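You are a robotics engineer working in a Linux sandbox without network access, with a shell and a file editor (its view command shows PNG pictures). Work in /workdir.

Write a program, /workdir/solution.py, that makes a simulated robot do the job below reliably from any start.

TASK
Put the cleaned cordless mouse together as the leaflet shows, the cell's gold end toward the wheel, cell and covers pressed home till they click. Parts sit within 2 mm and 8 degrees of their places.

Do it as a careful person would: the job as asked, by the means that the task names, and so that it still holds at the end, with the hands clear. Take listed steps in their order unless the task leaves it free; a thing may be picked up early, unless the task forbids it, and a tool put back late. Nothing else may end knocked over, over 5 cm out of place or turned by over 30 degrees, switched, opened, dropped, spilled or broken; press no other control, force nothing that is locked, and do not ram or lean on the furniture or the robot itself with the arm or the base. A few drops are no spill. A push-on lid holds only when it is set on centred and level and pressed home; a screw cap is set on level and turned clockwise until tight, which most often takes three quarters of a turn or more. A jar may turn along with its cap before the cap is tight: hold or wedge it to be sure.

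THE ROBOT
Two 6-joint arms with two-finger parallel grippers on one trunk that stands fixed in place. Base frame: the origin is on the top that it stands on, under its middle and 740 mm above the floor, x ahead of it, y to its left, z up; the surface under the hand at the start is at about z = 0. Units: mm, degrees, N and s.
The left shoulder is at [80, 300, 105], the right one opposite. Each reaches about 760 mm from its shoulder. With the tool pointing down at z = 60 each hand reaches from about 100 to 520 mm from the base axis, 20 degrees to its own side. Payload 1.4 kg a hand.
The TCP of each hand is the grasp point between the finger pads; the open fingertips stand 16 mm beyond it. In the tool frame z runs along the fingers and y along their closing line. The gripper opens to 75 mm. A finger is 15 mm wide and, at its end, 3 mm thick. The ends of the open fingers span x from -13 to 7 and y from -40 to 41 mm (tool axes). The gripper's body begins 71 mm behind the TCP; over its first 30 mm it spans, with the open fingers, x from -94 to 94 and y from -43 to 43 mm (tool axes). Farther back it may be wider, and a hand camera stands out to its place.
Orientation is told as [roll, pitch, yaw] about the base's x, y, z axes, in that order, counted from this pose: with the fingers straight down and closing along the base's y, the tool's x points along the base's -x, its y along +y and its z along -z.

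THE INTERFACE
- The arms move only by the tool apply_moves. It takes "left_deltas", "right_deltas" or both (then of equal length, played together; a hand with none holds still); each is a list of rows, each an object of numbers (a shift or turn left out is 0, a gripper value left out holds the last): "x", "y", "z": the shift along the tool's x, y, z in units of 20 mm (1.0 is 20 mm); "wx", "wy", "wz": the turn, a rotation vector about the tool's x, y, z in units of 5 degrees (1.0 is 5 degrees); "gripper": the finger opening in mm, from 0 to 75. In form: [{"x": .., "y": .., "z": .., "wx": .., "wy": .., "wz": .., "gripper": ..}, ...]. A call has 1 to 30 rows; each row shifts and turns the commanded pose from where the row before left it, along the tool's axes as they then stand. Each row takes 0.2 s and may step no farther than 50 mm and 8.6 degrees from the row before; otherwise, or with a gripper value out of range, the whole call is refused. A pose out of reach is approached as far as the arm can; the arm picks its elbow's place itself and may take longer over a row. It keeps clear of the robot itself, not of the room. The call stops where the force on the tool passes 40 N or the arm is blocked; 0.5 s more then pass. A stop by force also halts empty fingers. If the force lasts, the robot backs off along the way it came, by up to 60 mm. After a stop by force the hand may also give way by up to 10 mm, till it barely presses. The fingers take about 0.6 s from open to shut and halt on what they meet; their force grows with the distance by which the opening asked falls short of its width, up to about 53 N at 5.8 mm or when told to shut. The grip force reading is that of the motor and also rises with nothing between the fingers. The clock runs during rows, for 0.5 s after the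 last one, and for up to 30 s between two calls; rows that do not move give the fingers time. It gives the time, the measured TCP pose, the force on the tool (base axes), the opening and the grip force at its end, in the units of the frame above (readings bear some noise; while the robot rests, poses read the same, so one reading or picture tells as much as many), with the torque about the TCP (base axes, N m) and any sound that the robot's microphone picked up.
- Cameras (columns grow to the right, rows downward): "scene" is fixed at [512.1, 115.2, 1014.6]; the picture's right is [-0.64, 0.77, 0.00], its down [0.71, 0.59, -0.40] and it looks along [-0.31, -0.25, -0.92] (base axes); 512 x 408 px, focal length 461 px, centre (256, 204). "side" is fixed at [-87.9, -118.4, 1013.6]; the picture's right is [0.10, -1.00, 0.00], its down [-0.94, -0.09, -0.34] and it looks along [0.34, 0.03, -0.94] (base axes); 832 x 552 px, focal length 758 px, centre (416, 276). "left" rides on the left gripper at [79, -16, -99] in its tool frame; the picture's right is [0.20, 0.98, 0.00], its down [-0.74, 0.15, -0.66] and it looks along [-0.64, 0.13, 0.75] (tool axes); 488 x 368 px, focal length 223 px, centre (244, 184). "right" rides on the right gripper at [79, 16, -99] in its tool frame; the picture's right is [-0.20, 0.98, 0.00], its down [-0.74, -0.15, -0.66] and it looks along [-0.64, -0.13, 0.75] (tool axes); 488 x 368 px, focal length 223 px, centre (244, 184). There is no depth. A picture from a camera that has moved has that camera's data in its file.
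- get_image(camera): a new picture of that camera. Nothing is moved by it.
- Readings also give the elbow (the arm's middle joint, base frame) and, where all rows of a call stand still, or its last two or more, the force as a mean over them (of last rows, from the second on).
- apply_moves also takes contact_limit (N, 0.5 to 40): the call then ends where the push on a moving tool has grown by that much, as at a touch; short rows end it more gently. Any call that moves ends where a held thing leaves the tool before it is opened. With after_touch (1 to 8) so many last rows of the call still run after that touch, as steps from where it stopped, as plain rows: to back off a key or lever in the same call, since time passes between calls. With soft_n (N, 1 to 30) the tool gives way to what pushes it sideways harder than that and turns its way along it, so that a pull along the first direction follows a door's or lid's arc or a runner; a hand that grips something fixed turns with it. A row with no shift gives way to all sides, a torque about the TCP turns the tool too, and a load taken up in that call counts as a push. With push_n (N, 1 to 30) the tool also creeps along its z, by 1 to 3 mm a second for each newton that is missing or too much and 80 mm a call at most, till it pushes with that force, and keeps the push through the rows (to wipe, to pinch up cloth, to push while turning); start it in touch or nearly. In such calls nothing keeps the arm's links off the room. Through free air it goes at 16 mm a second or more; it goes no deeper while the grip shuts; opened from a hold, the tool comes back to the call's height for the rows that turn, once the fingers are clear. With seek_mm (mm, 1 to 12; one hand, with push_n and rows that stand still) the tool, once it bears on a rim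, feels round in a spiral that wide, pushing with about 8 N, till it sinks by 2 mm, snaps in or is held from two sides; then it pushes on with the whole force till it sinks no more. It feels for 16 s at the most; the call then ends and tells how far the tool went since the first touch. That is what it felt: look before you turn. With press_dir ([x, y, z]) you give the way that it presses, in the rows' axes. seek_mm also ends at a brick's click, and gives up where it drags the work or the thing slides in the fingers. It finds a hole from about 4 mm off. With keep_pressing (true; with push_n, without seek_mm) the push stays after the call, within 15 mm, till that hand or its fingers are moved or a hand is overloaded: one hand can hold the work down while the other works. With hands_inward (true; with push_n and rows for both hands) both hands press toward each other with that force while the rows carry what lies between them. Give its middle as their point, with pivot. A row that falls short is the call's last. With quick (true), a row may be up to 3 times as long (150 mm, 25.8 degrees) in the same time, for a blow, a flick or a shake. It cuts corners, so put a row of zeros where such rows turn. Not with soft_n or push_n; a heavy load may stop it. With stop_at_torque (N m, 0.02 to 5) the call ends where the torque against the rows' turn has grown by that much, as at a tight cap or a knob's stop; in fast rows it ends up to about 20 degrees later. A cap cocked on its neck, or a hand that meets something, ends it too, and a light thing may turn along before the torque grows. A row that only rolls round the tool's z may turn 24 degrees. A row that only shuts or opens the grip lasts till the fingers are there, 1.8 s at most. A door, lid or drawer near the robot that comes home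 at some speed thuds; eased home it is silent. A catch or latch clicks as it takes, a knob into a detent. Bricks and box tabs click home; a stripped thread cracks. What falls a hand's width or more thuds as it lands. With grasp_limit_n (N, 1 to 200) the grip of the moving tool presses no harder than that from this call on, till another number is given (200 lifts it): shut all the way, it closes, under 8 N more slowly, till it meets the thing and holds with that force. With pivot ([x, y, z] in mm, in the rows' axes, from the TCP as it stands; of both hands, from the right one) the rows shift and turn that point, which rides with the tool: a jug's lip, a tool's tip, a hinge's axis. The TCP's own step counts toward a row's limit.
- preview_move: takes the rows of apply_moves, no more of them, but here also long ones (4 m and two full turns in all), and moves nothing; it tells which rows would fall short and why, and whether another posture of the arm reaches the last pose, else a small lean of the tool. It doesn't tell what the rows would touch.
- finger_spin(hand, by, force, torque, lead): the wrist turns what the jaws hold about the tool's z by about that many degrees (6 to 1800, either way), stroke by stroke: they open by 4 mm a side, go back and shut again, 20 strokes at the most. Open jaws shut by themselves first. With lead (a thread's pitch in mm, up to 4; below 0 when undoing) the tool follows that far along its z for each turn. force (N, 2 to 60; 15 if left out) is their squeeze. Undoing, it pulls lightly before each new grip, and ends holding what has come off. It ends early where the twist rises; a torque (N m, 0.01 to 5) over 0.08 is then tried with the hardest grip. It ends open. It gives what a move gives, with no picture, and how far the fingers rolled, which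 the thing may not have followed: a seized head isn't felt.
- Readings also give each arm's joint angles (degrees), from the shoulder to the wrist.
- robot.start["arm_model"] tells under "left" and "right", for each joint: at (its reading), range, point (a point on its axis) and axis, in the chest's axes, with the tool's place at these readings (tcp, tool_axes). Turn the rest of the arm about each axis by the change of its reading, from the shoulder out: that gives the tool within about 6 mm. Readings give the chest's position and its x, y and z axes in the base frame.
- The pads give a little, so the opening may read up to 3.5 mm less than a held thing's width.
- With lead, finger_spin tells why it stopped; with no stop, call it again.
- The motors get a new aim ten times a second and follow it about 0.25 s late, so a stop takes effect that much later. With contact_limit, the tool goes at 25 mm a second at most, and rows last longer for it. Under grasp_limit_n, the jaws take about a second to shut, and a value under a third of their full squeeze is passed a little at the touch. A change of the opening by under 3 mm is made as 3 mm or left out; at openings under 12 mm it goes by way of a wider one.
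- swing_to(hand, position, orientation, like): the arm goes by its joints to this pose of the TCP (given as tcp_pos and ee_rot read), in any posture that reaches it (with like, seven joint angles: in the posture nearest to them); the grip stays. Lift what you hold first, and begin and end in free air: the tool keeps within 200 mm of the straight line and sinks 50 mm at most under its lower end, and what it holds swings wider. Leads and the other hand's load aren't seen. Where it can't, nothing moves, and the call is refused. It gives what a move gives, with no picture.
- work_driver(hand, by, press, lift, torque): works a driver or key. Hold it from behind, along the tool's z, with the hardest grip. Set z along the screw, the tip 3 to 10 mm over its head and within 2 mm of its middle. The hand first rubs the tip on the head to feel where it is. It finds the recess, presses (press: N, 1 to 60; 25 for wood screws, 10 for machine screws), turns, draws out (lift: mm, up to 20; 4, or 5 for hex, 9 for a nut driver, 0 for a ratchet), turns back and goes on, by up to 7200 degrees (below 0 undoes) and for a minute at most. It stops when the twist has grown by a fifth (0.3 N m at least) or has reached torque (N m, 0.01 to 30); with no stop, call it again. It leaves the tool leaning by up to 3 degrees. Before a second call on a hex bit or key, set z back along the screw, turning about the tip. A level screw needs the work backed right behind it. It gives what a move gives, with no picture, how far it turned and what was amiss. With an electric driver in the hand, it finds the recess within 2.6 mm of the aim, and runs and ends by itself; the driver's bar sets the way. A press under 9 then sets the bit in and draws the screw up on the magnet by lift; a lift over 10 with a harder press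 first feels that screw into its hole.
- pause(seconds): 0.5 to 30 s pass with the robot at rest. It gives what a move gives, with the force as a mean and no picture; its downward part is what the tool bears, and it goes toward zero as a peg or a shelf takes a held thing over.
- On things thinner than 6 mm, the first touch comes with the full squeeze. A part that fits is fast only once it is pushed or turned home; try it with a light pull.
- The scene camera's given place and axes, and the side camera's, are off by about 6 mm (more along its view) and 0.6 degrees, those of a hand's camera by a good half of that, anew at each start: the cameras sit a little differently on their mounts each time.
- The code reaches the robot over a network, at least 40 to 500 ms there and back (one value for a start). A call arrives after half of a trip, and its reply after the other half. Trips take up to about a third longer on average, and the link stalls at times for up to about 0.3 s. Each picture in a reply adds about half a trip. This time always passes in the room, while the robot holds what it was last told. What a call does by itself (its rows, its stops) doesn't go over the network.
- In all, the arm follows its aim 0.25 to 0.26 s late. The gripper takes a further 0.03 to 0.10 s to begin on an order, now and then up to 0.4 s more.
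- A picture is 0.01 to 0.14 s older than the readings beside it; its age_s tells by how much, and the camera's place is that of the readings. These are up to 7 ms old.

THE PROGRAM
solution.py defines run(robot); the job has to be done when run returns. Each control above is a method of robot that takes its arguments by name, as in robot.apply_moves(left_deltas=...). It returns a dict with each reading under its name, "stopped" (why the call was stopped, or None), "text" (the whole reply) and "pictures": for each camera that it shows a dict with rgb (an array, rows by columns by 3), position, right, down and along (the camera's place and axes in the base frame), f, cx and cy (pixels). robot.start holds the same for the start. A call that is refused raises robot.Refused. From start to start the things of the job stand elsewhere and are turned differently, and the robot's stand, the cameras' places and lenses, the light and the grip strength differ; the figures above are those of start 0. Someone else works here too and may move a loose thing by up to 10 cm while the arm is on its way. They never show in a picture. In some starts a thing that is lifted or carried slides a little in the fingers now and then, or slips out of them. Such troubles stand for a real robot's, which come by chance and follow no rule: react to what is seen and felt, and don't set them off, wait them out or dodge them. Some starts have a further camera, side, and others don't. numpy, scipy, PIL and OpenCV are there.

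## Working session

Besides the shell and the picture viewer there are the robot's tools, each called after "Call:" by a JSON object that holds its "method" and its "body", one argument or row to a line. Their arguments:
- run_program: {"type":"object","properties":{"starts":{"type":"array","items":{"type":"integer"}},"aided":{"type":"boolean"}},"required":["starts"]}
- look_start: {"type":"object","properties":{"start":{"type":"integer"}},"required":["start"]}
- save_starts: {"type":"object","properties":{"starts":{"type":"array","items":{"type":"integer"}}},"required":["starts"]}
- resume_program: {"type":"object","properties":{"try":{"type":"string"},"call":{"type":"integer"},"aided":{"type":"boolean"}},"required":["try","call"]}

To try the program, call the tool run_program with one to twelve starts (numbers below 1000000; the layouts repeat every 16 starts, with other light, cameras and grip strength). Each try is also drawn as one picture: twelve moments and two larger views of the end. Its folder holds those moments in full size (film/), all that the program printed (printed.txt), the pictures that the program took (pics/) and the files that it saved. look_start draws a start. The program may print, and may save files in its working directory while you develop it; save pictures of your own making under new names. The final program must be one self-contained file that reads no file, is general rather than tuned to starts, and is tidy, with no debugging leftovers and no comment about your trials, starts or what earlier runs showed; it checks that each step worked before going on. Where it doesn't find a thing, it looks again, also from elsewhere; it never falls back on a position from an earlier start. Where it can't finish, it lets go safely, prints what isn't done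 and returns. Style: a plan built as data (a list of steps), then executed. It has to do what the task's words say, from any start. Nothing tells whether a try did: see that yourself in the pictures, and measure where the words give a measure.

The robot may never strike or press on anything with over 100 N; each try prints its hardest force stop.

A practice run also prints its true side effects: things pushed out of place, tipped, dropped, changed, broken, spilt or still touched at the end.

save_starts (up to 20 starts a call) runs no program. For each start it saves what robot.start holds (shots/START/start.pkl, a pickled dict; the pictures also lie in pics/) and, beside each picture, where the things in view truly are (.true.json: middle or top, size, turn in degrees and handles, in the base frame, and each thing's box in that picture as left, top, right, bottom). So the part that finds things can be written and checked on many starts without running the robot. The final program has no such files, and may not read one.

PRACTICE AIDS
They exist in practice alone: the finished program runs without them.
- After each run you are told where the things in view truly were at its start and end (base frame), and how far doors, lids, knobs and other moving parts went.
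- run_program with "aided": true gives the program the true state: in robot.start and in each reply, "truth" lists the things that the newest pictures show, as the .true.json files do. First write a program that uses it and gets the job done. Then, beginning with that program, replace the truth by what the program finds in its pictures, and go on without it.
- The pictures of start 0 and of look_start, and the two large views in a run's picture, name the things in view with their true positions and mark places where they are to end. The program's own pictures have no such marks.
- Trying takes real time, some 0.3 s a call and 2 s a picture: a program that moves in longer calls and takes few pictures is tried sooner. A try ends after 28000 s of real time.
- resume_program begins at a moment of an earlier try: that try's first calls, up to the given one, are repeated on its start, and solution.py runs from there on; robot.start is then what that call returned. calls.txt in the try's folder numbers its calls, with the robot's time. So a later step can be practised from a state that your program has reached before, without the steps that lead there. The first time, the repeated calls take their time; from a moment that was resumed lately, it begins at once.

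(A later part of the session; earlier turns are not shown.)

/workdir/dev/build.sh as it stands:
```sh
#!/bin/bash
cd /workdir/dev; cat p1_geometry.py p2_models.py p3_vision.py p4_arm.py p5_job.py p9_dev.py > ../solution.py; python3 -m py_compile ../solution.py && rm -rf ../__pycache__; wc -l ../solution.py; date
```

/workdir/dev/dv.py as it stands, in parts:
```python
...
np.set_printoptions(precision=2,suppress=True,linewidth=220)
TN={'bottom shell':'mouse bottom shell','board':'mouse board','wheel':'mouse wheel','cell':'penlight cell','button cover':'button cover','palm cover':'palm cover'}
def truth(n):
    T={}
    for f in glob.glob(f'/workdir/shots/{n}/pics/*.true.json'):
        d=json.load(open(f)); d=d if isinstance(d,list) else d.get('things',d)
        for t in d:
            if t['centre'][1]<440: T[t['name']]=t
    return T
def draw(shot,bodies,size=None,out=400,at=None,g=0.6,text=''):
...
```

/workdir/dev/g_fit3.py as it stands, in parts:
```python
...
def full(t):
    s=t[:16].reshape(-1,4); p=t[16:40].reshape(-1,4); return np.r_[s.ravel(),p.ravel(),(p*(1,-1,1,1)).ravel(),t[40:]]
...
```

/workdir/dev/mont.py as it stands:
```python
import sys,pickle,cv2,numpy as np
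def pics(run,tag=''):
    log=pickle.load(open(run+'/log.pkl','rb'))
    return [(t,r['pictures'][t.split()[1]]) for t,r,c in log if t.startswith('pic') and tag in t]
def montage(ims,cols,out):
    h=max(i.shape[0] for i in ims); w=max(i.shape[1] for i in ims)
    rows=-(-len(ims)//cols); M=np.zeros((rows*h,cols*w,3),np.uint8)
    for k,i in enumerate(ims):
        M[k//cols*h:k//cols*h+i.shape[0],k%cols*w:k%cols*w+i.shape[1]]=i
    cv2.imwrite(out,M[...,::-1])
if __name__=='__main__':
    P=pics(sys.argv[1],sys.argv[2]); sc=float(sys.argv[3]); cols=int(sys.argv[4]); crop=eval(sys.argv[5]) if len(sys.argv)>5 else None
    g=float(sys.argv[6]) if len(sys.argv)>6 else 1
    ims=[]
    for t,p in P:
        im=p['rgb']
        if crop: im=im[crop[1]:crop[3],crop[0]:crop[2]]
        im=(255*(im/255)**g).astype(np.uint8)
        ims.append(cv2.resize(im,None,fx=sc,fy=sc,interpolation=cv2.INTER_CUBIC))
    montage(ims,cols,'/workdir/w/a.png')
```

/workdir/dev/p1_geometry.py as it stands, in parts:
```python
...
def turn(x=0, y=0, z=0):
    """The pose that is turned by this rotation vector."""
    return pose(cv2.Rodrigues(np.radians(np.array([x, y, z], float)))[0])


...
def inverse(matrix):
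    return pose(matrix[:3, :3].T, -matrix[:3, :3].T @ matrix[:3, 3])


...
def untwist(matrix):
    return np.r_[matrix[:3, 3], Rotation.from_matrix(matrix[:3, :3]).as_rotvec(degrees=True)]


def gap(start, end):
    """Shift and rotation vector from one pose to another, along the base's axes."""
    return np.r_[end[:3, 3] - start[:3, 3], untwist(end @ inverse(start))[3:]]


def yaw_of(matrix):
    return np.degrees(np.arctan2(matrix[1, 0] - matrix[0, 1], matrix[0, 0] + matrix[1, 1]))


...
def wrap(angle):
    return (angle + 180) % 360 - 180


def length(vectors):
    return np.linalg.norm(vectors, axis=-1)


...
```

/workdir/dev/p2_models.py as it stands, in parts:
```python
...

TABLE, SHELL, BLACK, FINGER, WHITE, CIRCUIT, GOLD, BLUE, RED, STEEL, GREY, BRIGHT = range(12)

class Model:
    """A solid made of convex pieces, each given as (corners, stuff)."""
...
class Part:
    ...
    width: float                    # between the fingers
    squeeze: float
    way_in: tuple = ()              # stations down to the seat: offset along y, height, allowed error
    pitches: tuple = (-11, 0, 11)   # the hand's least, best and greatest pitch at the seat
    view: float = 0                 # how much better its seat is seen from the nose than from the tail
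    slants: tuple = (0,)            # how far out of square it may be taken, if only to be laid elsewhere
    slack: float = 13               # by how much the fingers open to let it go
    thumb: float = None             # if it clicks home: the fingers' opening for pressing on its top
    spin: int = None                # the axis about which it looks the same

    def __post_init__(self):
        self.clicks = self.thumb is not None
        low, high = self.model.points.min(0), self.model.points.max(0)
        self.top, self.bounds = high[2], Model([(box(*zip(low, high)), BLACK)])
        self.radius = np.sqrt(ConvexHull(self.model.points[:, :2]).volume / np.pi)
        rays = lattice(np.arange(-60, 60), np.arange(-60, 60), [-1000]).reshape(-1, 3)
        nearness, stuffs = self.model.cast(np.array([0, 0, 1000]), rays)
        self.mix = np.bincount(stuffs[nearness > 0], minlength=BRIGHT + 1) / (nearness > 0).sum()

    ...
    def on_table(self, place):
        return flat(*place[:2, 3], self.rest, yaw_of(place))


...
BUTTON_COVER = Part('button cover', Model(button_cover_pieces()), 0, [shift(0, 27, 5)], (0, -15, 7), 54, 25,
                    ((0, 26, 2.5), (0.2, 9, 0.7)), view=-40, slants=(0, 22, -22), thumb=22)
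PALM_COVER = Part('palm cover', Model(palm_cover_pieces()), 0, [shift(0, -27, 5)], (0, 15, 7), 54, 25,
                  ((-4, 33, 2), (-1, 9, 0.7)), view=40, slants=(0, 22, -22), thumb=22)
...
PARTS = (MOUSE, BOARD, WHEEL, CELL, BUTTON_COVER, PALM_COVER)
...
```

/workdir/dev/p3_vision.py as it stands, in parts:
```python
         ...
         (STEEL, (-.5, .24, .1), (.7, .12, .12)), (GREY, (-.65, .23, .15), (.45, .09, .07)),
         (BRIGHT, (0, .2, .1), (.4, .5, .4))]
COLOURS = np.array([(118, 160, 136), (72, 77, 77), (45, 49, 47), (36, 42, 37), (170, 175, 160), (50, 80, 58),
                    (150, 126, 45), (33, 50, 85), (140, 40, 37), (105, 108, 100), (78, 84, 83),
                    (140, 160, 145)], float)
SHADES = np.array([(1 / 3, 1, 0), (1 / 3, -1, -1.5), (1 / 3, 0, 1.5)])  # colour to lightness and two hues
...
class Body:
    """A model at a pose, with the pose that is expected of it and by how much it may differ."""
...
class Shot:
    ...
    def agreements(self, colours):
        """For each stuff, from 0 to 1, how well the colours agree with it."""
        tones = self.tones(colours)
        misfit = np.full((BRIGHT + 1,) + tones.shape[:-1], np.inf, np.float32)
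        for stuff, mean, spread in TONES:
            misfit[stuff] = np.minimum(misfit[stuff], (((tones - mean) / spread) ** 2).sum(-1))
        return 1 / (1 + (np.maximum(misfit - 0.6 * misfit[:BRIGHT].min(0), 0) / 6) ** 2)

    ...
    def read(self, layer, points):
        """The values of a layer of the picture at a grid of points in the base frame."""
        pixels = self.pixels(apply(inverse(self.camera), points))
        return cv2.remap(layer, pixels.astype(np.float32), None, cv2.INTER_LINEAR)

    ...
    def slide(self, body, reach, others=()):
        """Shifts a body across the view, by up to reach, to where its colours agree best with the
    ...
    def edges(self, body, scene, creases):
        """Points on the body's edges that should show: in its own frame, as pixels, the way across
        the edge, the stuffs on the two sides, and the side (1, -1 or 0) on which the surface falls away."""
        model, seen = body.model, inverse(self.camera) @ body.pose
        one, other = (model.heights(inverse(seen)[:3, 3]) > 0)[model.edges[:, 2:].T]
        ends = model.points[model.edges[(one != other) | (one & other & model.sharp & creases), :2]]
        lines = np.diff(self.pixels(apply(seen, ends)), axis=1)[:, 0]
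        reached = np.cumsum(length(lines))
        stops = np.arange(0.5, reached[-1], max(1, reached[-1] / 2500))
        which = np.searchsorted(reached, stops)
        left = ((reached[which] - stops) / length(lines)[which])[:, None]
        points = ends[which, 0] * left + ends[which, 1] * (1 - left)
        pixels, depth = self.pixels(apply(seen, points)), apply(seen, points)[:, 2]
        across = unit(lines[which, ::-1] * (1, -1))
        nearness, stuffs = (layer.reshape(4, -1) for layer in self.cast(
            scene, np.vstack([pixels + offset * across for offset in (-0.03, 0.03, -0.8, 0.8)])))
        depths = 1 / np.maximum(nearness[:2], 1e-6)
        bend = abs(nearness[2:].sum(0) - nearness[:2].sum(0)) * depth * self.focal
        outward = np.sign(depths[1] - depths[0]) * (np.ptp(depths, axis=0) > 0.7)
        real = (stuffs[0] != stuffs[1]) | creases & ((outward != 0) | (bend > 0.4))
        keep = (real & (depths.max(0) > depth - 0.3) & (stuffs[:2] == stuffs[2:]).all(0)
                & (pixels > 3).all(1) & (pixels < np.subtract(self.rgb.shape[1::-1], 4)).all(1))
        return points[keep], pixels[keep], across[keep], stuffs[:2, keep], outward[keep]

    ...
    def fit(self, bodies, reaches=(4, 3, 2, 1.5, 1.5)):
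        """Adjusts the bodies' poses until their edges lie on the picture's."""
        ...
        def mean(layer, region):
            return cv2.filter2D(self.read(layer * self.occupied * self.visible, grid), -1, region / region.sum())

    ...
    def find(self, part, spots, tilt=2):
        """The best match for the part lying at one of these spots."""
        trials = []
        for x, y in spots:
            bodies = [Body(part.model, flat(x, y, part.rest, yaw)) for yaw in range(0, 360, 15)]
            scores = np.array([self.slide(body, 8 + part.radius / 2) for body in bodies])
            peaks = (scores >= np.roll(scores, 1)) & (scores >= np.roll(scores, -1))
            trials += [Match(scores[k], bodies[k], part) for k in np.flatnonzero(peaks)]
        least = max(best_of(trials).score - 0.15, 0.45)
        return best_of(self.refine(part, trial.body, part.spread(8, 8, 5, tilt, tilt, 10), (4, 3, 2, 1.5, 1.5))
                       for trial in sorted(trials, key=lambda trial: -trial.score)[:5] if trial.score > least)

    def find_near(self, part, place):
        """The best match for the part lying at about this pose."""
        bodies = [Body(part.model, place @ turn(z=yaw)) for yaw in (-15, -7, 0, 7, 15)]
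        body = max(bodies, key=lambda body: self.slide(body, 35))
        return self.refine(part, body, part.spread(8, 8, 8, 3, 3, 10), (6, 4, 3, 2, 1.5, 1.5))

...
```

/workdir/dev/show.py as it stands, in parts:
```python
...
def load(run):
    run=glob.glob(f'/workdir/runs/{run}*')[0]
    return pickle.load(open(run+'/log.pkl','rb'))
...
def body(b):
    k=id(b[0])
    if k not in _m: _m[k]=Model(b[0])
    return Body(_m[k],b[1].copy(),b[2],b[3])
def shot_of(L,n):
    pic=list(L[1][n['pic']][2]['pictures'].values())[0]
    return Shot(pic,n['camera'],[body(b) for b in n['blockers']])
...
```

```bash
cd /workdir/dev; cat > st_ins.py <<'EOF'
import sys,re
from show import *
def vec(t): return np.array([float(x) for x in re.findall(r'\[([^\]]*)\]',t)[-1].split()])
rows={}
for run in sorted(glob.glob('/workdir/runs/'+sys.argv[1])):
    L=pickle.load(open(run+'/log.pkl','rb')); part=None; N=L[2]
    for k,n in enumerate(N):
        t=n['text']
        if n['kind']=='go to': m=re.match(r'\d+ go to (.*) (left|right) (\S+) (\S+)',t); part,side=m.group(1),m.group(2); way=m.group(3,4)
        if n['kind']=='watch': mouse=n['bodies'][0][1]; held=n['bodies'][1][1]
        if n['kind']=='station': st=(inverse(mouse)@held if 'mouse' in dir() else None,n['call'],mouse if 'mouse' in dir() else None,vec(t))
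        if n['kind']=='down' and t.split()[2]=='0':
            P=[p for p in PARTS if p.name==part][0]; seat=min(P.seats,key=lambda s:length(gap(s,st[0])))
            rd=lambda c:[np.array(x[2][side+'_tcp_pos']) for x in L[1][:c] if x[0]=='apply_moves'][-1]
            d=rd(n['call'])-rd(st[1])-np.r_[st[3][:2],0]; d=st[2][:3,:3].T@d
            nxt=[x for x in N[k+1:] if x['kind'] in('clicked','examine','station','TROUBLE')][0]
            rows.setdefault(part,[]).append(f"{run[-3:]} {side[0]}{way[0]:>2}/{way[1]:>3} st {gap(seat,st[0]).round(1)} drift {d[:2].round(1)} down {vec(t)} -> {nxt['text'].split(' ',1)[1][:18] if nxt['kind']!='examine' else vec(nxt['text'])}")
for p in rows:
    if len(sys.argv)<3 or p in sys.argv[2:]: print(p); print('\n'.join(rows[p]))
EOF
python3 st_ins.py '017_*' | sed 's/  */ /g'
```

```text
board
112 l-1/ 0 st [ 0.1 1.4 10.9 1.7 0.7 0.7] drift [0.2 2.3] down [ -0.1 1.5 3.3 -10.5 0.1 1.1] -> TROUBLE the board 
112 l-1/-10 st [ 0.4 1. 9.8 1.5 -1.2 -0.6] drift [ 0.1 -0.4] down [ 0.5 0.4 1. 1.1 -0.8 -0.5] -> [ 0.4 0.2 1.5 1.9 -0.3 -0.1]
113 l-1/ 10 st [-0.1 1.1 9.4 -0.6 -0. 0.5] drift [ 0. -0.4] down [-0.5 0.4 0.4 -0.2 0.3 0.6] -> [-0.6 0.4 0.6 0.6 0.6 1.1]
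114 l-1/ 10 st [-0.4 0.1 9.8 -1. 0.5 -0.1] drift [-0.1 -1. ] down [ 0.1 -0. -0. -0.3 0.7 0.1] -> [ 0.1 -0.1 -0.3 0.1 0.2 0.1]
115 r-1/ 0 st [-0. 0.6 10.4 0.1 0.2 -0.4] drift [-0.2 -0.2] down [-0.4 0.5 -0. 0.1 0.1 -0.6] -> [-0.4 0.5 -0.2 0.5 -0. -0.6]
116 r 1/ 10 st [ 0.3 0.8 9.3 -1. 0.5 0.7] drift [-0.1 -0.6] down [-0.4 -0. -0.6 -1.2 0.5 0.6] -> [-0.3 0.2 -0.2 -0.4 0.3 0.9]
118 l 1/ 0 st [-0.4 0. 9.4 -1.6 0.5 -0. ] drift [-0.5 0.8] down [-0.3 0.8 4.2 -8.4 0.3 -0.1] -> station 21 [1.1 2.
118 l 1/ 0 st [ 0.1 1.4 10.3 -1.8 -0.6 0.8] drift [-0.4 0.1] down [-0.3 2. 5.9 -2.9 -0.4 0.9] -> station 21 [0.5 -1
118 l 1/ 0 st [ 0.3 -0.9 11.4 -1.9 -0.7 0.3] drift [-0.3 -0.7] down [ 0.3 -0.8 -0.5 -1.6 -0.5 0.4] -> [ 0.2 -0.8 -0.9 -0.9 0.1 0.1]
119 l-1/ 0 st [ 0.4 1. 9.3 1.5 -1. -0.3] drift [ 0.9 -0.4] down [ 0.5 0. 0.9 -0.1 -1.2 -0.1] -> [0.5 0.2 1.3 2.1 0.4 0.2]
120 l 1/-10 st [ 0.1 0.4 11.3 -0.7 -0.8 -1.1] drift [-0.3 1.1] down [ 0.1 -0.4 0.6 -2.7 0.3 -0.6] -> [ 0.1 -0.9 -0.6 -0.5 0.1 0.1]
121 l-1/ 10 st [-0.1 0.7 9.1 -0.5 -0.4 -0.8] drift [-0.2 -0.6] down [-0.4 0.5 0.2 0.2 -0.6 -0.8] -> [-0.4 0.4 0.4 0.1 0.4 -0.7]
122 l-1/ 10 st [ 0.3 0.6 10.7 -0.3 -0.5 -0.6] drift [-0.9 0.2] down [-0.1 0.2 0.4 -0.8 -0.5 -0.6] -> [-0.2 0.3 -0.3 -0.7 0.7 -0.5]
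123 r-1/ 10 st [ 0.2 0.8 8.2 0.2 -0.3 1. ] drift [ 0. -0.6] down [ 0.1 0.2 2.2 0.8 -0.3 0.5] -> [-0. 0.1 1.5 2.3 -0.7 0.7]
125 r-1/ 10 st [-0.2 0.9 10.7 0.4 -0. 0.8] drift [ 0.6 -0.9] down [0.4 0.1 0.9 0.8 0.1 0.6] -> [ 0.5 0.3 -0.4 -0.4 -0.2 0.6]
wheel
112 l 1/ 0 st [-0.4 0.3 19.1 0.1 -0.5 1.3] drift [-0.8 -0.2] down [-0.5 -0.1 0.7 0.2 -0.1 1. ] -> [-0.5 0.1 0. -0.2 1.2 0.4]
113 l-1/ 0 st [-0.5 0.6 17.8 -0.1 -0.4 0.5] drift [ 0.5 -1.2] down [-0.2 -0.1 0.7 -0.1 -0.7 0.8] -> [ 0. -0.1 1.4 -0.1 0.4 1.7]
114 l-1/ 10 st [ 0.3 0.1 17.8 0.1 -0.5 -1. ] drift [ 0. -1.4] down [-0.1 -0.5 1.9 -0. -0.3 -0.7] -> [-0.2 -0.3 1.7 0.1 -0.3 0.3]
115 r 1/ 10 st [-0.1 0.4 19.6 0.5 -0.1 -0.8] drift [0.3 1.7] down [-0.3 1. 1.6 1. -0.1 -0.7] -> [-0. 0.8 1.9 1.3 2.1 -0.2]
116 r 1/ 10 st [-0.3 -0.4 19.4 -0.3 -0.2 -0.3] drift [0.2 0.9] down [-0.5 1.5 1.6 -0.2 -0.4 -0.3] -> [-0.4 0.4 -0.7 0.4 0.5 -0.5]
118 l 1/ 10 st [ 0.1 -0.7 18.4 -0.2 -0.5 0.3] drift [-0.6 0.1] down [-0.1 0.2 0.7 0.2 -0.8 0.2] -> [ 0.1 0.2 -0.5 0.1 0. 0.2]
119 r-1/ 10 st [-0.1 -0.4 16.6 -0.5 1. 0.2] drift [-0.7 0.5] down [-0.3 1.1 2.2 -0.5 1.6 0.7] -> [-0.2 0.4 -1. -0.2 1.6 1.3]
120 r-1/ 10 st [ 0.1 0.8 19.1 1. 0.5 -0.2] drift [-0.7 -0.4] down [-0.7 0.1 0.8 0.9 1.3 0.3] -> [-0.5 0.4 -0.5 -0.2 -1.8 -0.6]
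121 l-1/ 10 st [-0.3 0.7 19.4 1.3 0.4 -0.1] drift [ 0.2 -1.2] down [-1. 0.2 0.8 1.5 -0.3 0.5] -> [-0.9 0.7 0.4 -0.2 0.2 -0.4]
122 l 1/ 10 st [-0.1 0.2 19.4 -0. 0.4 0.8] drift [-1.2 1.5] down [-0.5 0.4 0.9 -0.2 0.3 0.7] -> [-0.3 -0.1 -0.5 -0.2 0.3 0.9]
123 r-1/ 10 st [ 0.4 0.1 17.3 0.1 -0.2 -1. ] drift [-0.2 -0.1] down [ 1.2 0.2 -0.3 0.1 1. -1.1] -> [-0.1 0.1 0.4 0.2 -2.2 0.2]
125 l 1/ 10 st [-0.1 0.3 18.4 0.9 -0.6 1. ] drift [-0.3 0.8] down [1. 0.7 0.4 1.1 0.3 1.5] -> [ 0.5 0. 0.7 0.8 -1.5 0.8]
cell
112 l-1/ 10 st [-0.4 -0.6 15.8 0.8 -0.5 0.1] drift [-0.5 -2. ] down [-0.1 -0.3 3.3 -1. -0.5 -0. ] -> clicked 9
113 l-1/ 19 st [ 0.7 -0.1 15.9 1.1 -0.8 -1. ] drift [ 0.8 -1. ] down [ 0.1 0.7 2. 0.3 -1.3 -1.4] -> clicked 9
114 l-1/ 19 st [-0.4 -0. 16.9 1.4 0.1 0.2] drift [-0.3 -1.4] down [-0.4 0.5 3.9 2.9 -0.5 -0.3] -> [-0.3 0.6 -0. 0.6 -0.3 -0.7]
115 r 1/ 19 st [-0.1 0.7 17.5 0.7 0.1 0.2] drift [-1.2 1.7] down [-1.1 1. 6.8 2. 0. -0.4] -> clicked 9
116 l-1/ 0 st [ 0.2 -0.5 16.3 -0. -0.1 -0. ] drift [-1. 1.] down [-0.7 0.8 2.9 0.3 0.2 -0.5] -> clicked 9
118 l 1/ 10 st [ 0.1 -0.4 17.3 -0. -0.5 1.1] drift [-0.2 -0.7] down [ 0.1 -0.5 3.2 -0.4 -0.9 1.7] -> clicked 9
119 r 1/ 0 st [-0.4 -0.4 17.8 -0.6 0.1 -0.5] drift [ 0.4 -1. ] down [ 0.1 -0.1 2.3 -0.9 0.2 -0.9] -> clicked 9
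120 l 1/ 0 st [-0.4 0.1 17.3 -0.5 -0.2 -0.8] drift [-0.5 0.6] down [-0.6 0.3 4.6 -0.6 -1.4 -0.6] -> clicked 9
121 l-1/ 10 st [-0.2 0.2 16. 1.8 0.3 -1.4] drift [0.4 0.3] down [ 0.2 0.2 3.7 2.3 0.2 -1.3] -> clicked 9
123 l-1/ 10 st [-0.3 0.3 16.2 1.1 1. 1.8] drift [-0.4 1.9] down [0.1 0.3 3.9 2.4 0.5 1.9] -> clicked 9
125 l-1/ 19 st [-0.2 -0.5 16.8 0.5 1.3 0.4] drift [-0. -2.] down [-0.3 0.5 4.4 -2. 1.8 0.5] -> clicked 27
button cover
112 l-1/ 0 st [ 0.2 -0.1 9.3 0.1 0.2 -0.1] drift [-0.5 -2.6] down [ 0.5 -1.2 3.6 2.5 -0.1 -0.1] -> [ 0.2 0.3 1.7 0.6 0.6 -0.5]
113 r-1/ 0 st [-0.5 0.1 10. -0.1 -0.1 0.4] drift [-0.9 -0.2] down [-0.2 0.4 0. -0.1 -0.2 0.3] -> clicked 9
114 l-1/ 0 st [ 0.6 -0.2 7.2 -1.2 0. -0.9] drift [ 0.2 -0.2] down [ 0.1 0.5 0.3 -0.1 0.2 -0.9] -> clicked 9
115 r 1/ 0 st [-0.2 0.5 9.8 1.8 0.1 0.6] drift [-1.8 0.9] down [-2.6 0.2 5.5 1.7 -0.3 1.2] -> station 26 [2.0 3.
115 r 1/ 0 st [-0.2 2.5 9.7 2. 0.1 0.5] drift [0.3 1.2] down [0.3 2.8 1.9 2.4 0.2 0.5] -> clicked 17
118 l-1/ 0 st [-0.4 -0.5 9.8 -0.8 0.2 0.4] drift [0.6 0.1] down [ 0.3 0. 0.9 -0.4 -0. 0.5] -> clicked 9
119 l-1/ 0 st [0.2 0.6 7.7 1.4 0.5 0.3] drift [ 0.2 -0.3] down [0.1 0.5 1.1 1.2 0.6 0.1] -> clicked 9
120 l-1/ 10 st [ 0.2 0.8 9. -0.2 -0.8 -0. ] drift [-0.5 -0.1] down [-0.4 0.4 0.2 -0.1 -0.5 -0.3] -> clicked 9
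121 l-1/ 10 st [ 0.5 -0.3 9.1 0.4 -0.7 0.2] drift [ 0.5 -1. ] down [ 0.1 -0. 1.3 0.6 -0.6 0.2] -> clicked 9
123 r-1/ 0 st [ 0.7 0.2 8.6 -0.6 -0.3 -1.1] drift [ 0. -0.1] down [ 0.3 0.2 1.6 -0.3 -0. -1.4] -> clicked 9
125 l-1/ 0 st [-0.2 0.6 8.8 0. -0.3 0.2] drift [ 0.9 -4.3] down [ 1.2 -3.3 4.3 0.2 -0.1 1.2] -> station 26 [-5.2 -
125 l-1/ 0 st [ 0. 1.8 8.3 1.3 -0.8 0.1] drift [-0.3 -0.3] down [-0.3 0.7 0.5 1.1 -0.8 0.1] -> clicked 9
palm cover
112 l-1/ 0 st [ 0.6 -0.8 8.2 -0.3 -0.8 0.8] drift [-0.1 -1. ] down [ 0.6 -2. 4.4 1.1 -0.9 0. ] -> [-0.1 0.6 -0.1 0.1 1. -0.4]
113 r-1/ 0 st [-0.3 -1. 8.3 0.3 0.1 -0.2] drift [-0.5 -0.1] down [-0.2 -0.9 3.2 1.2 0.5 0.3] -> TROUBLE the palm c
114 l 1/ 0 st [-0. -0.8 8.6 1.4 -0.7 -0. ] drift [ 0.1 -0.1] down [ 0.5 -0.9 2. 1.9 -0.9 0.5] -> clicked 17
115 r 1/ 0 st [-0.2 -1.5 9.1 -0.3 1.2 0.8] drift [-0.7 0.4] down [-1.5 -0.1 1.2 -0.2 1. -0.7] -> [-1.9 -0.7 0.1 0.8 0.8 -2.2]
118 l 1/ 0 st [-0.8 -0.8 10.1 0.8 0.4 -0.3] drift [-0.6 -0.5] down [-0.1 0.6 2.4 1. 0.8 0.6] -> clicked 17
119 r 1/ 0 st [ 0. -1. 9.4 0.3 -0.7 -0. ] drift [0.1 1.1] down [-0.4 1.2 1.6 1. -0.2 -0.3] -> clicked 17
121 l 1/-10 st [-0. -1.6 8. 1.1 0.3 0.2] drift [ 0.8 -0.5] down [0.6 0.3 1.2 0.6 0.2 0. ] -> clicked 17
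123 r-1/ 0 st [-0. -1.5 10. -0.3 0.7 1.2] drift [-1.3 -0.3] down [-0.5 -0.4 3.6 0.8 0.8 2.5] -> [ 0.7 1.2 2.2 2. -1.2 -1.4]
125 r 1/ 0 st [-0.7 -1.4 9.1 0.7 1.3 0.2] drift [0.5 1.6] down [-0.5 0.9 1. 1.1 0.9 -0.9] -> clicked 17
```

```bash
cd /workdir/dev; sed -i "s/TN={'bottom shell':'mouse bottom shell',/TN={'bottom shell':'mouse bottom shell','mouse':'mouse bottom shell',/" dv.py; cat > st_off.py <<'EOF'
import sys,re
from show import *
X=[];Y=[]
for run in sorted(glob.glob('/workdir/runs/'+sys.argv[1])):
    L=pickle.load(open(run+'/log.pkl','rb')); st=int(run.split('start')[1]); lay=st%16; T=truth(lay if lay!=5 else 37); N=L[2]; seen=set(); sc=[]; out=[]
    for k,n in enumerate(N):
        t=n['text']
        if n['kind']=='go to': m=re.match(r'\d+ go to (.*) (left|right) (\S+) (\S+)',t); part,side=m.group(1),m.group(2)
        if n['kind']=='survey' and n['call']<8 and n['bodies']:
            nm=re.match(r'\d+ survey \w+ (.*) (False|True)',t).group(1); p=n['bodies'][0][1]; sc.append(np.r_[p[:2,3]-T[TN[nm]]['centre'][:2],wrap(yaw_of(p)-T[TN[nm]]['yaw'])])
        if n['kind']=='track': last=n
        if n['kind']=='gripped' and part not in seen:
            seen.add(part); p=last['bodies'][0][1]; tr=T[TN[part]]; rest=[q for q in PARTS if q.name==part][0].rest
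            d=p[:3,3]-np.r_[tr['centre'][:2],rest]
            if length(d)>45: continue
            r=[x[2] for x in L[1][:last['call']] if x[0]=='apply_moves'][-1]; j1=r[side+'_joint angles'][0]
            skew=np.array([float(x) for x in re.findall(r'\[([^\]]*)\]',t)[-1].split()]); H=turn(z=-j1)[:3,:3]
            dh=H.T@d; reach=length(np.array(r[side+'_tcp_pos'][:2])-(80,300*(1 if side=='left' else -1)))
            X.append(np.r_[skew,reach/100,1]); Y.append(np.r_[dh,wrap(2*(yaw_of(p)-tr['yaw']))/2]); out.append(f'{side[0]} {dh.round()} {skew} y{Y[-1][3]:.0f}')
    print(st,'scene',np.mean(sc,0).round(1),np.std(sc,0).round(1),' | '.join(out))
X,Y=np.array(X),np.array(Y); C=np.linalg.lstsq(X,Y,rcond=None)[0]; print(C.T,Y.std(0),(Y-X@C).std(0))
EOF
python3 st_off.py '017_*' | sed 's/  */ /g'
```

```text
112 scene [ 1.4 11.6 0.4] [0.8 2. 0.5] r [-3. -2. 3.] [ 2.1 -3.3 -0.2] y2 | r [2. 2. 3.] [ 3.4 -1.7 -0.2] y0 | r [0. 4. 7.] [ 3.4 -1.7 -0.2] y1 | r [ 3. -1. 1.] [ 1.5 -1. -0.5] y0 | r [-3. -1. -3.] [ 2.2 -1.3 0.7] y1
113 scene [-3.1 -4.4 0.5] [2. 2. 0.5] l [-2. -2. -2.] [ 2.8 0.7 -0.8] y1 | l [-3. -8. -1.] [ 2.4 0.1 -1.2] y1 | l [-1. -8. 1.] [ 2.8 0.5 -1.2] y1 | l [-1. 1. -1.] [ 3.6 0.9 -1.5] y1 | r [-1. 1. 0.] [-1. 0. -0.5] y0 | r [-3. 0. 1.] [-0.4 -0.1 -0.3] y0
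114 scene [ -2.8 -12.5 -29.8] [ 1.4 1.3 66.8] r [ 3. -3. 2.] [-1. -2.9 -0.6] y1 | l [ 3. -5. 3.] [0.5 1.9 1.6] y-1 | l [ 3. -3. 5.] [0.6 1.4 2. ] y-1 | l [10. -6. 8.] [-0.2 1.8 2.1] y1 | r [ 1. -2. -1.] [-1.5 -3.3 -0.5] y-0 | r [4. 6. 1.] [-0.6 -1.6 -1.1] y0
115 scene [11.7 -9.5 29.4] [ 1.1 1.2 66.8] r [-4. -2. 11.] [-5.8 1.4 3.3] y-3 | r [-7. -6. 5.] [-4.7 0.4 5. ] y-2 | r [ 2. -6. 9.] [-4.4 3.2 3.4] y-3 | r [ 4. -3. 1.] [-3.6 2. 3.4] y-4 | r [-4. -3. 2.] [-5.5 1. 5.9] y-1 | r [1. 6. 4.] [-3.2 -0.5 5.3] y-1
116 scene [-15.4 -0.8 -0.1] [1.3 2.7 0.8] l [-3. 1. 4.] [-1.3 -2.6 -0.2] y-2 | r [-17. 2. 6.] [ 2.6 4. -2.9] y-1 | l [ 1. 3. -1.] [-2.4 -1.2 -0.2] y0
118 scene [ 1.5 -0.8 -0.2] [0.4 0.7 0.3] l [ 9. -11. 4.] [ 2.1 2.4 -0.1] y-0 | l [ 8. -9. 10.] [ 1.7 2.3 -0.3] y-1 | l [ 7. -10. 4.] [ 0.4 0.9 -0.5] y1 | l [ 10. -10. 7.] [ 2.1 2.3 -0.2] y-1 | r [ 2. -1. -2.] [-1.2 -2.1 -0.4] y0
119 scene [ 9.6 -6.4 -29.7] [ 2.1 2.1 66.9] r [-0. 1. 2.] [-1.1 -1.8 -0.5] y0 | l [ 5. -4. 2.] [0.4 2.1 4.5] y-3 | r [ 1. -3. 8.] [-1.8 -1.1 -0.5] y0 | r [ 3. -1. 5.] [-2.1 -2.1 -0.8] y0 | l [14. -6. 6.] [-1.1 3. 6.9] y-0 | r [ 5. -1. 2.] [-1. -1.8 -0.7] y-0
120 scene [ 8.7 -12.3 29.4] [ 1.4 1.3 66.9] r [-7. -3. 0.] [-1.3 1.2 0.7] y-2 | l [-1. 2. 0.] [ 2. -0.9 -0.7] y-1 | r [-6. -2. 3.] [-1.7 2.9 0.7] y-1 | l [-1. 2. -0.] [ 1.8 -1.5 -1.4] y-0 | l [-3. -1. 3.] [ 2.4 -1.8 -1. ] y-1 | r [-4. -6. 3.] [-4.2 3.9 0.3] y-2
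121 scene [ 13.4 12.6 -30.3] [ 1.1 0.3 66.8] l [ 4. -3. 8.] [ 3.6 1.9 -4.1] y2 | l [-0. -9. 1.] [ 2.2 1. -5.8] y1 | l [7. 5. 5.] [ 0.6 2. -5.9] y-0 | l [ 6. -8. 6.] [-1.6 0.4 -6.1] y-1 | l [ 1. -15. 4.] [ 4.1 1.4 -6. ] y1
122 scene [-0.1 12.7 29.5] [ 0.7 0.7 66.8] l [ 1. -1. 3.] [-1.5 -0.8 -0.1] y0 | l [1. 0. 5.] [-0.5 0.4 0. ] y0
123 scene [ 4.1 5. -1. ] [0.7 1.1 0.9] r [-3. 4. 3.] [-2.4 -1.8 0.9] y-2 | r [-5. 0. 1.] [-1.7 -0.5 1.7] y-1 | l [ 2. -4. 6.] [ 0.3 -0. 0. ] y5 | r [-3. 3. 2.] [-2.6 0. 1.7] y-1 | r [ 1. -4. 0.] [-1.4 0.4 2.7] y1
125 scene [ -9.5 9.1 -29.9] [ 0.4 0.8 66.8] r [-8. 7. 4.] [ 0.5 2.3 -1.5] y-0 | l [ 4. -12. 1.] [3.2 2.8 0.1] y-2 | l [-2. 3. 0.] [4.2 3.6 0.4] y-1 | r [-11. 0. -2.] [-1.3 2.2 -2.5] y-0 | r [-2. 6. 3.] [ 0.5 3. -2.5] y-1
[[ 0.56 -0.27 0.5 1.29 -3.15]
 [-0.31 -0.51 -0.14 -1.2 1.42]
 [-0.18 0.34 0.01 1.02 -0.09]
 [ 0.26 -0.28 -0.05 0.11 -0.49]] [5.2 4.77 3.16 1.43] [4.93 4.37 2.79 1.14]
```

```bash
cd /workdir/dev; mkdir -p v17; cp p[1-9]_*.py v17/; python3 - <<'EOF'
s=open('p2_models.py').read()
s=s.replace("TABLE, SHELL, BLACK, FINGER, WHITE, CIRCUIT, GOLD, BLUE, RED, STEEL, GREY, BRIGHT = range(12)",
"TABLE, SHELL, BLACK, FINGER, WHITE, CIRCUIT, GOLD, BLUE, RED, STEEL, GREY, BRIGHT, SHADE = STUFFS = range(13)")
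s=s.replace('''    spin: int = None                # the axis about which it looks the same
''','''    spin: int = None                # the axis about which it looks the same
    hollow: bool = False            # whether it roofs the table under it over
''')
s=s.replace('''        self.radius = np.sqrt(ConvexHull(self.model.points[:, :2]).volume / np.pi)
''','''        footprint = ConvexHull(self.model.points[:, :2])
        self.radius, self.rim = np.sqrt(footprint.volume / np.pi), self.model.points[footprint.vertices] * (1, 1, 0)
        shade = [(np.vstack([self.rim * (0.94, 0.94, 0) + (0, 0, z) for z in (0, 0.05)]), SHADE)]
        self.lying = Model(self.model.pieces + shade) if self.hollow else self.model
''')
s=s.replace("minlength=BRIGHT + 1","minlength=len(STUFFS)")
s=s.replace("slants=(0, 22, -22), thumb=22)","slants=(0, 22, -22), thumb=22, hollow=True)")
open('p2_models.py','w').write(s)
s=open('p3_vision.py').read()
s=s.replace("(BRIGHT, (0, .2, .1), (.4, .5, .4))]","(BRIGHT, (0, .2, .1), (.4, .5, .4)), (SHADE, (-1.5, .1, -.02), (.8, .2, .1))]")
s=s.replace("(140, 160, 145)], float)","(140, 160, 145), (45, 58, 48)], float)")
s=s.replace("np.full((BRIGHT + 1,) + tones","np.full((len(STUFFS),) + tones").replace("minlength=BRIGHT + 1","minlength=len(STUFFS)")
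s=s.replace('''        keep = (real & (depths.max(0) > depth - 0.3)''','''        real &= ~np.isin(stuffs[:2], (TABLE, SHADE)).all(0)
        keep = (real & (depths.max(0) > depth - 0.3)''')
s=s.replace("Body(part.model,","Body(part.lying,")
open('p3_vision.py','w').write(s)
EOF
cat > t_shade.py <<'EOF'
import sys,re
from show import *
ims=[]; res=[]
for run in sorted(glob.glob('/workdir/runs/017_*')):
    L=pickle.load(open(run+'/log.pkl','rb'))
    for n in L[2]:
        t=n['text']
        if n['kind']=='go to': side=re.match(r'\d+ go to (.*) (left|right) (\S+)',t).group(3)
        if n['kind'] in('spot','track') and 'cover' in t and not(run.endswith('120') and n['call']>255):
            part=BUTTON_COVER if 'button' in t else PALM_COVER
            if (part is BUTTON_COVER)!=(side=='-1') and np.random.rand()>.15: continue
            s=shot_of(L,n); old=body(n['bodies'][0])
            if n['kind']=='spot': m=s.find_near(part,part.on_table(old.pose)); b,sc=m.body,m.score
            else:
                b=Body(part.lying,old.expected.copy(),old.spread,old.expected); sc=s.slide(b,8); s.fit([b])
            print(run[-3:],side,t[:48],'->','%.2f %.2f'%(sc,b.fit),untwist(inverse(old.pose)@b.pose).round(1))
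            if length(untwist(inverse(old.pose)@b.pose))>2.5: ims.append(draw(s,[b],110,300,text=run[-3:]+' '+t[:30]))
montage(ims[:18],6,'/workdir/w/a.png')
EOF
python3 t_shade.py | sed 's/  */ /g'
```

```text
112 -1 353 spot button cover False 0.69 0.75 <173.4 74. -> 0.84 0.93 [-0. 0.2 -0.2 -0.5 -0. 0.1]
112 -1 356 track button cover 0.62 0.66 [0.5 0.5 0.1 -0 -> 0.76 0.87 [-0.3 1.1 -2.1 -0.2 -0.1 -0. ]
112 -1 359 track button cover 0.58 0.27 [2.0 -3.6 -0.3 -> 0.73 0.80 [-1.1 4.3 -1.1 -1.5 0.2 2.5]
112 -1 361 track button cover 0.60 0.30 [0.1 -2.5 1.4 0 -> 0.72 0.76 [-1.2 5.9 -2.2 -1.4 0.2 2.4]
112 -1 426 track palm cover 0.73 0.57 [0.1 -0.5 0.4 -0. -> 0.73 0.57 [-0. -0. 0. 0. 0.1 0. ]
113 -1 143 spot button cover False 0.66 0.70 <374.6 -53 -> 0.81 0.93 [ 0.1 0.6 -1.1 0.1 0.1 -0. ]
113 -1 146 track button cover 0.65 0.72 [1.0 -1.4 -0.3 -> 0.78 0.97 [ 0. 0.1 -0.2 0. 0. 0. ]
113 -1 148 track button cover 0.62 0.66 [-0.4 0.1 0.4 - -> 0.73 0.89 [ 0.1 0.3 -0.4 -0.1 -0.1 0.1]
113 -1 226 spot palm cover False 0.74 0.65 <247.7 -9.9 -> 0.74 0.64 [ 0. 0. -0. 0. -0. -0.]
114 -1 191 spot button cover False 0.70 0.74 <312.9 -25 -> 0.83 0.84 [ 0. 0.3 -0.7 -0. 0.1 -0.1]
114 -1 195 track button cover 0.63 0.58 [0.1 0.9 0.5 0. -> 0.80 0.79 [ 0.1 0.6 -1. -0.1 0.1 0. ]
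114 -1 198 track button cover 0.60 0.20 [-0.6 -3.5 -3.1 -> 0.77 0.78 [ 0.8 4. 2. -0.7 -0.3 -0.7]
114 -1 204 spot button cover False 0.63 0.52 <312.0 -25 -> 0.81 0.82 [ 0.1 2.7 -3.3 -5.1 0.1 -0.2]
114 -1 207 track button cover 0.68 0.39 [0.5 -0.4 -1.0 -> 0.76 0.35 [-0.9 3.7 0.3 -3.2 0.7 1. ]
114 -1 209 track button cover 0.59 0.18 [-0.6 -3.1 -4.3 -> 0.72 0.37 [ 0.2 4.5 3.8 -0.2 0.8 0.2]
114 -1 240 spot button cover False 0.64 0.71 <153.0 21. -> 0.78 0.90 [-0.1 1.3 -2.9 -3.1 -0.1 0.2]
114 -1 243 track button cover 0.61 0.58 [0.3 0.1 0.6 2. -> 0.73 0.90 [-0.5 2.9 -3.1 -5.9 0.2 1. ]
114 -1 245 track button cover 0.61 0.44 [0.7 -0.1 0.8 1 -> 0.69 0.64 [-0.8 6.3 -2.3 -4.3 1. 1.2]
114 -1 285 track palm cover 0.80 0.63 [0.4 -0.2 -0.7 -2 -> 0.80 0.63 [0. 0. 0. 0. 0. 0.]
114 1 306 spot palm cover False 0.77 0.79 <156.7 12.7 -> 0.81 0.87 [ 0.4 -1. -2.8 2.7 -0.4 0.2]
114 1 309 track palm cover 0.71 0.64 [-0.2 -0.9 1.6 0. -> 0.78 0.82 [-0. 0.2 0. 2.4 -0.8 -0.3]
114 1 311 track palm cover 0.68 0.61 [-0.1 -0.0 0.6 2. -> 0.75 0.83 [-0. -0.3 -0.5 -0.3 -0. -0.1]
115 -1 135 spot button cover False 0.71 0.76 <363.4 -10 -> 0.86 0.93 [-0. 0. -0. -0.1 0. -0. ]
115 -1 138 track button cover 0.58 0.35 [0.3 -6.8 0.1 0 -> 0.78 0.82 [ 0.8 4.4 0.6 -0.9 -1.1 -1.1]
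115 -1 140 track button cover 0.63 0.63 [0.7 4.4 1.0 0. -> 0.80 0.85 [ 0.1 0.6 -1. -0. 0.1 0. ]
115 -1 144 track button cover 0.58 0.22 [-0.5 -4.4 -4.8 -> 0.76 0.80 [ 1.2 3.9 4.5 -1.6 -0.5 -1.2]
115 1 152 spot button cover False 0.67 0.77 <351.7 -10 -> 0.79 0.89 [-0.1 -0.6 -1.4 -0.4 0. -0. ]
115 1 256 spot palm cover False 0.89 0.92 <289.3 -229. -> 0.91 0.95 [ 0. -0.2 -0.4 -0.1 -0.3 -0. ]
115 1 259 track palm cover 0.82 0.84 [0.2 2.0 0.2 -0.3 -> 0.85 0.91 [ 0.2 0.3 0.5 0.1 -0.5 -0. ]
115 1 261 track palm cover 0.79 0.78 [-0.1 1.1 1.5 -0. -> 0.83 0.78 [ 0. -0.1 -0.3 0.2 -0.3 0. ]
115 1 264 track palm cover 0.80 0.81 [-0.6 0.4 0.2 0.6 -> 0.84 0.85 [ 0. -0.5 -0.7 0. -0.9 -0.1]
116 -1 155 spot button cover False 0.64 0.65 <388.2 -10 -> 0.72 0.78 [-1.3 0.8 -1.8 0.4 -0.6 -0.5]
118 -1 192 spot button cover False 0.62 0.68 <122.1 -10 -> 0.79 0.92 [-0.2 0.8 -1.3 0.2 0. -0.1]
118 -1 195 track button cover 0.60 0.68 [-0.2 0.9 0.9 0 -> 0.78 0.93 [-0.1 0.4 -0.7 0. 0. -0.1]
118 -1 197 track button cover 0.60 0.66 [-0.3 0.3 -0.4 -> 0.76 0.90 [-0. 0.1 -0.2 -0.1 0. -0.1]
118 1 265 spot palm cover False 0.82 0.84 <222.2 -7.6 -> 0.86 0.92 [-0.1 0.6 0.8 0.4 0.4 -0.2]
118 1 268 track palm cover 0.78 0.82 [-0.4 0.9 2.6 -1. -> 0.82 0.90 [ 0.1 -1.3 -2.2 1.7 0.7 0.4]
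118 1 270 track palm cover 0.79 0.85 [-0.0 0.2 0.6 -0. -> 0.84 0.94 [-0.2 -0.4 -1.2 2.2 1.6 0.4]
118 1 272 track palm cover 0.73 0.62 [-0.0 -1.3 -0.0 2 -> 0.80 0.84 [ 0. -0.2 -0.5 0.2 0.1 0. ]
119 -1 159 spot button cover False 0.74 0.82 <110.7 -8. -> 0.84 0.90 [ 0. 0.1 -0.1 -0.1 -0. -0. ]
119 -1 162 track button cover 0.66 0.80 [0.7 0.2 0.1 -0 -> 0.77 0.88 [-0.1 0.4 -0.8 -0.2 -0.1 0. ]
119 -1 164 track button cover 0.65 0.65 [1.1 0.2 0.2 -0 -> 0.77 0.86 [-0. 0.1 -0.2 -0. -0.1 0.1]
119 1 205 spot palm cover False 0.69 0.56 <368.9 -3.9 -> 0.79 0.80 [ 0. -0.6 -1.6 0.2 -0.5 0.1]
119 1 208 track palm cover 0.72 0.59 [-0.1 -0.3 0.5 0. -> 0.77 0.83 [-0. -0.2 -0.4 -0.5 0.1 0.1]
119 1 210 track palm cover 0.67 0.52 [-1.7 1.6 -0.5 0. -> 0.73 0.76 [-0. -0.2 -0.4 -0.4 0.1 0. ]
120 -1 167 spot button cover False 0.82 0.88 <167.4 211 -> 0.90 0.94 [ 0.1 -0.1 0.4 0. 0. -0. ]
120 -1 171 spot button cover False 0.80 0.89 <165.2 213 -> 0.87 0.94 [ 0. -0.1 0.2 -0. -0. 0. ]
120 -1 174 track button cover 0.75 0.90 [1.2 0.0 0.3 0. -> 0.83 0.91 [ 0. -0. 0.1 0. -0. 0. ]
120 -1 176 track button cover 0.69 0.82 [-0.0 -0.7 -0.3 -> 0.78 0.93 [ 0. -0. 0. -0. 0. -0.]
120 1 212 spot palm cover False 0.72 0.55 <301.6 -152. -> 0.80 0.71 [-0.3 -6.3 -9.3 3.9 2.1 -1.2]
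120 1 215 track palm cover 0.78 0.51 [2.5 -2.5 -1.3 -0 -> 0.82 0.46 [ 0.7 -3.6 0. 0.4 0.7 0.2]
120 1 218 track palm cover 0.72 0.34 [0.5 0.2 0.7 -0.8 -> 0.76 0.48 [ 0.2 -6. -2. 1. 0.5 0.9]
120 1 242 spot palm cover False 0.83 0.85 <235.0 58.6 -> 0.86 0.89 [ 0.1 -0.2 -0.4 -0. -0.2 0. ]
120 1 245 track palm cover 0.81 0.79 [2.1 0.5 0.8 0.2 -> 0.84 0.87 [ 0. 0. -0. 0. -0.1 -0.1]
120 1 248 track palm cover 0.76 0.62 [-1.5 1.3 1.6 -0. -> 0.80 0.86 [-0.1 -0.2 -0.9 0.5 0.6 -0.2]
120 1 250 track palm cover 0.78 0.55 [-0.9 0.4 0.6 -0. -> 0.82 0.86 [ 0.1 -0. -1.1 0.8 0.2 -0. ]
121 -1 156 spot button cover False 0.76 0.73 <362.8 117 -> 0.90 0.98 [-0.5 0.7 -1.8 -5.4 0.6 1. ]
121 -1 159 track button cover 0.72 0.54 [-1.6 -2.4 -2.0 -> 0.86 0.93 [-0.5 2.1 -2.7 -5.1 0.5 0.7]
121 -1 161 track button cover 0.72 0.45 [0.2 -0.0 0.7 1 -> 0.83 0.90 [-0.8 4.3 -4.1 -6.7 0.3 1.6]
121 1 191 spot palm cover False 0.63 0.46 <193.9 -130. -> 0.74 0.71 [-0. -0.8 -1.2 0.2 0.4 -0.1]
121 1 194 track palm cover 0.67 0.46 [-0.3 -1.3 -2.5 - -> 0.74 0.70 [-0. -0.2 -0.4 -0.9 -0.1 -0.4]
121 1 197 track palm cover 0.64 0.53 [0.4 0.6 0.9 -0.3 -> 0.70 0.79 [-0.1 -0.1 -0.3 -0.7 0. -0.5]
123 -1 158 spot button cover False 0.76 0.83 <326.7 -14 -> 0.88 0.94 [ 0. 0.2 -0.3 -0.9 0.1 -0. ]
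123 -1 161 track button cover 0.71 0.80 [-0.0 -0.3 0.1 -> 0.84 0.88 [-0. -0. 0.1 -0. -0. 0. ]
123 -1 163 track button cover 0.71 0.75 [0.2 -0.4 -0.1 -> 0.81 0.86 [ 0. 0.3 -0.2 -0.7 -0. -0. ]
125 -1 181 spot button cover False 0.75 0.80 <120.4 -17 -> 0.82 0.90 [ 0.1 0.1 -0.4 0.5 0. 0.1]
125 -1 184 track button cover 0.74 0.82 [-0.4 -0.0 -0.0 -> 0.79 0.91 [-0.1 0. 0.2 1.2 0.1 0.2]
125 -1 186 track button cover 0.65 0.82 [-0.4 0.2 1.1 0 -> 0.68 0.90 [-0. 0. 0.1 0.5 0.1 0.1]
125 -1 205 spot button cover False 0.63 0.66 <169.9 70. -> 0.78 0.86 [-0. 0. -0.2 -0.1 -0.1 0. ]
125 -1 209 track button cover 0.60 0.68 [0.1 0.9 1.5 -0 -> 0.76 0.92 [-0.1 0.3 -0.6 -0.1 -0. -0. ]
125 -1 211 track button cover 0.56 0.59 [0.3 1.1 -0.3 - -> 0.71 0.81 [-0. 0.1 -0.1 -0.1 -0. 0. ]
125 -1 213 track button cover 0.55 0.58 [-0.0 -1.0 0.2 -> 0.69 0.80 [-0. 0.2 -0.3 -0. 0. -0.1]
125 1 275 spot palm cover False 0.70 0.55 <293.1 -224. -> 0.77 0.74 [-0.1 0.1 0.1 0. 0.6 -0. ]
125 1 278 track palm cover 0.71 0.45 [-0.4 1.0 0.9 0.4 -> 0.73 0.71 [ 0.1 0.7 0.6 -0.3 -0.4 0.2]
125 1 280 track palm cover 0.68 0.52 [0.8 -0.2 0.9 0.8 -> 0.72 0.77 [-0. -0. -0.1 -0.9 0.3 -0.3]
```

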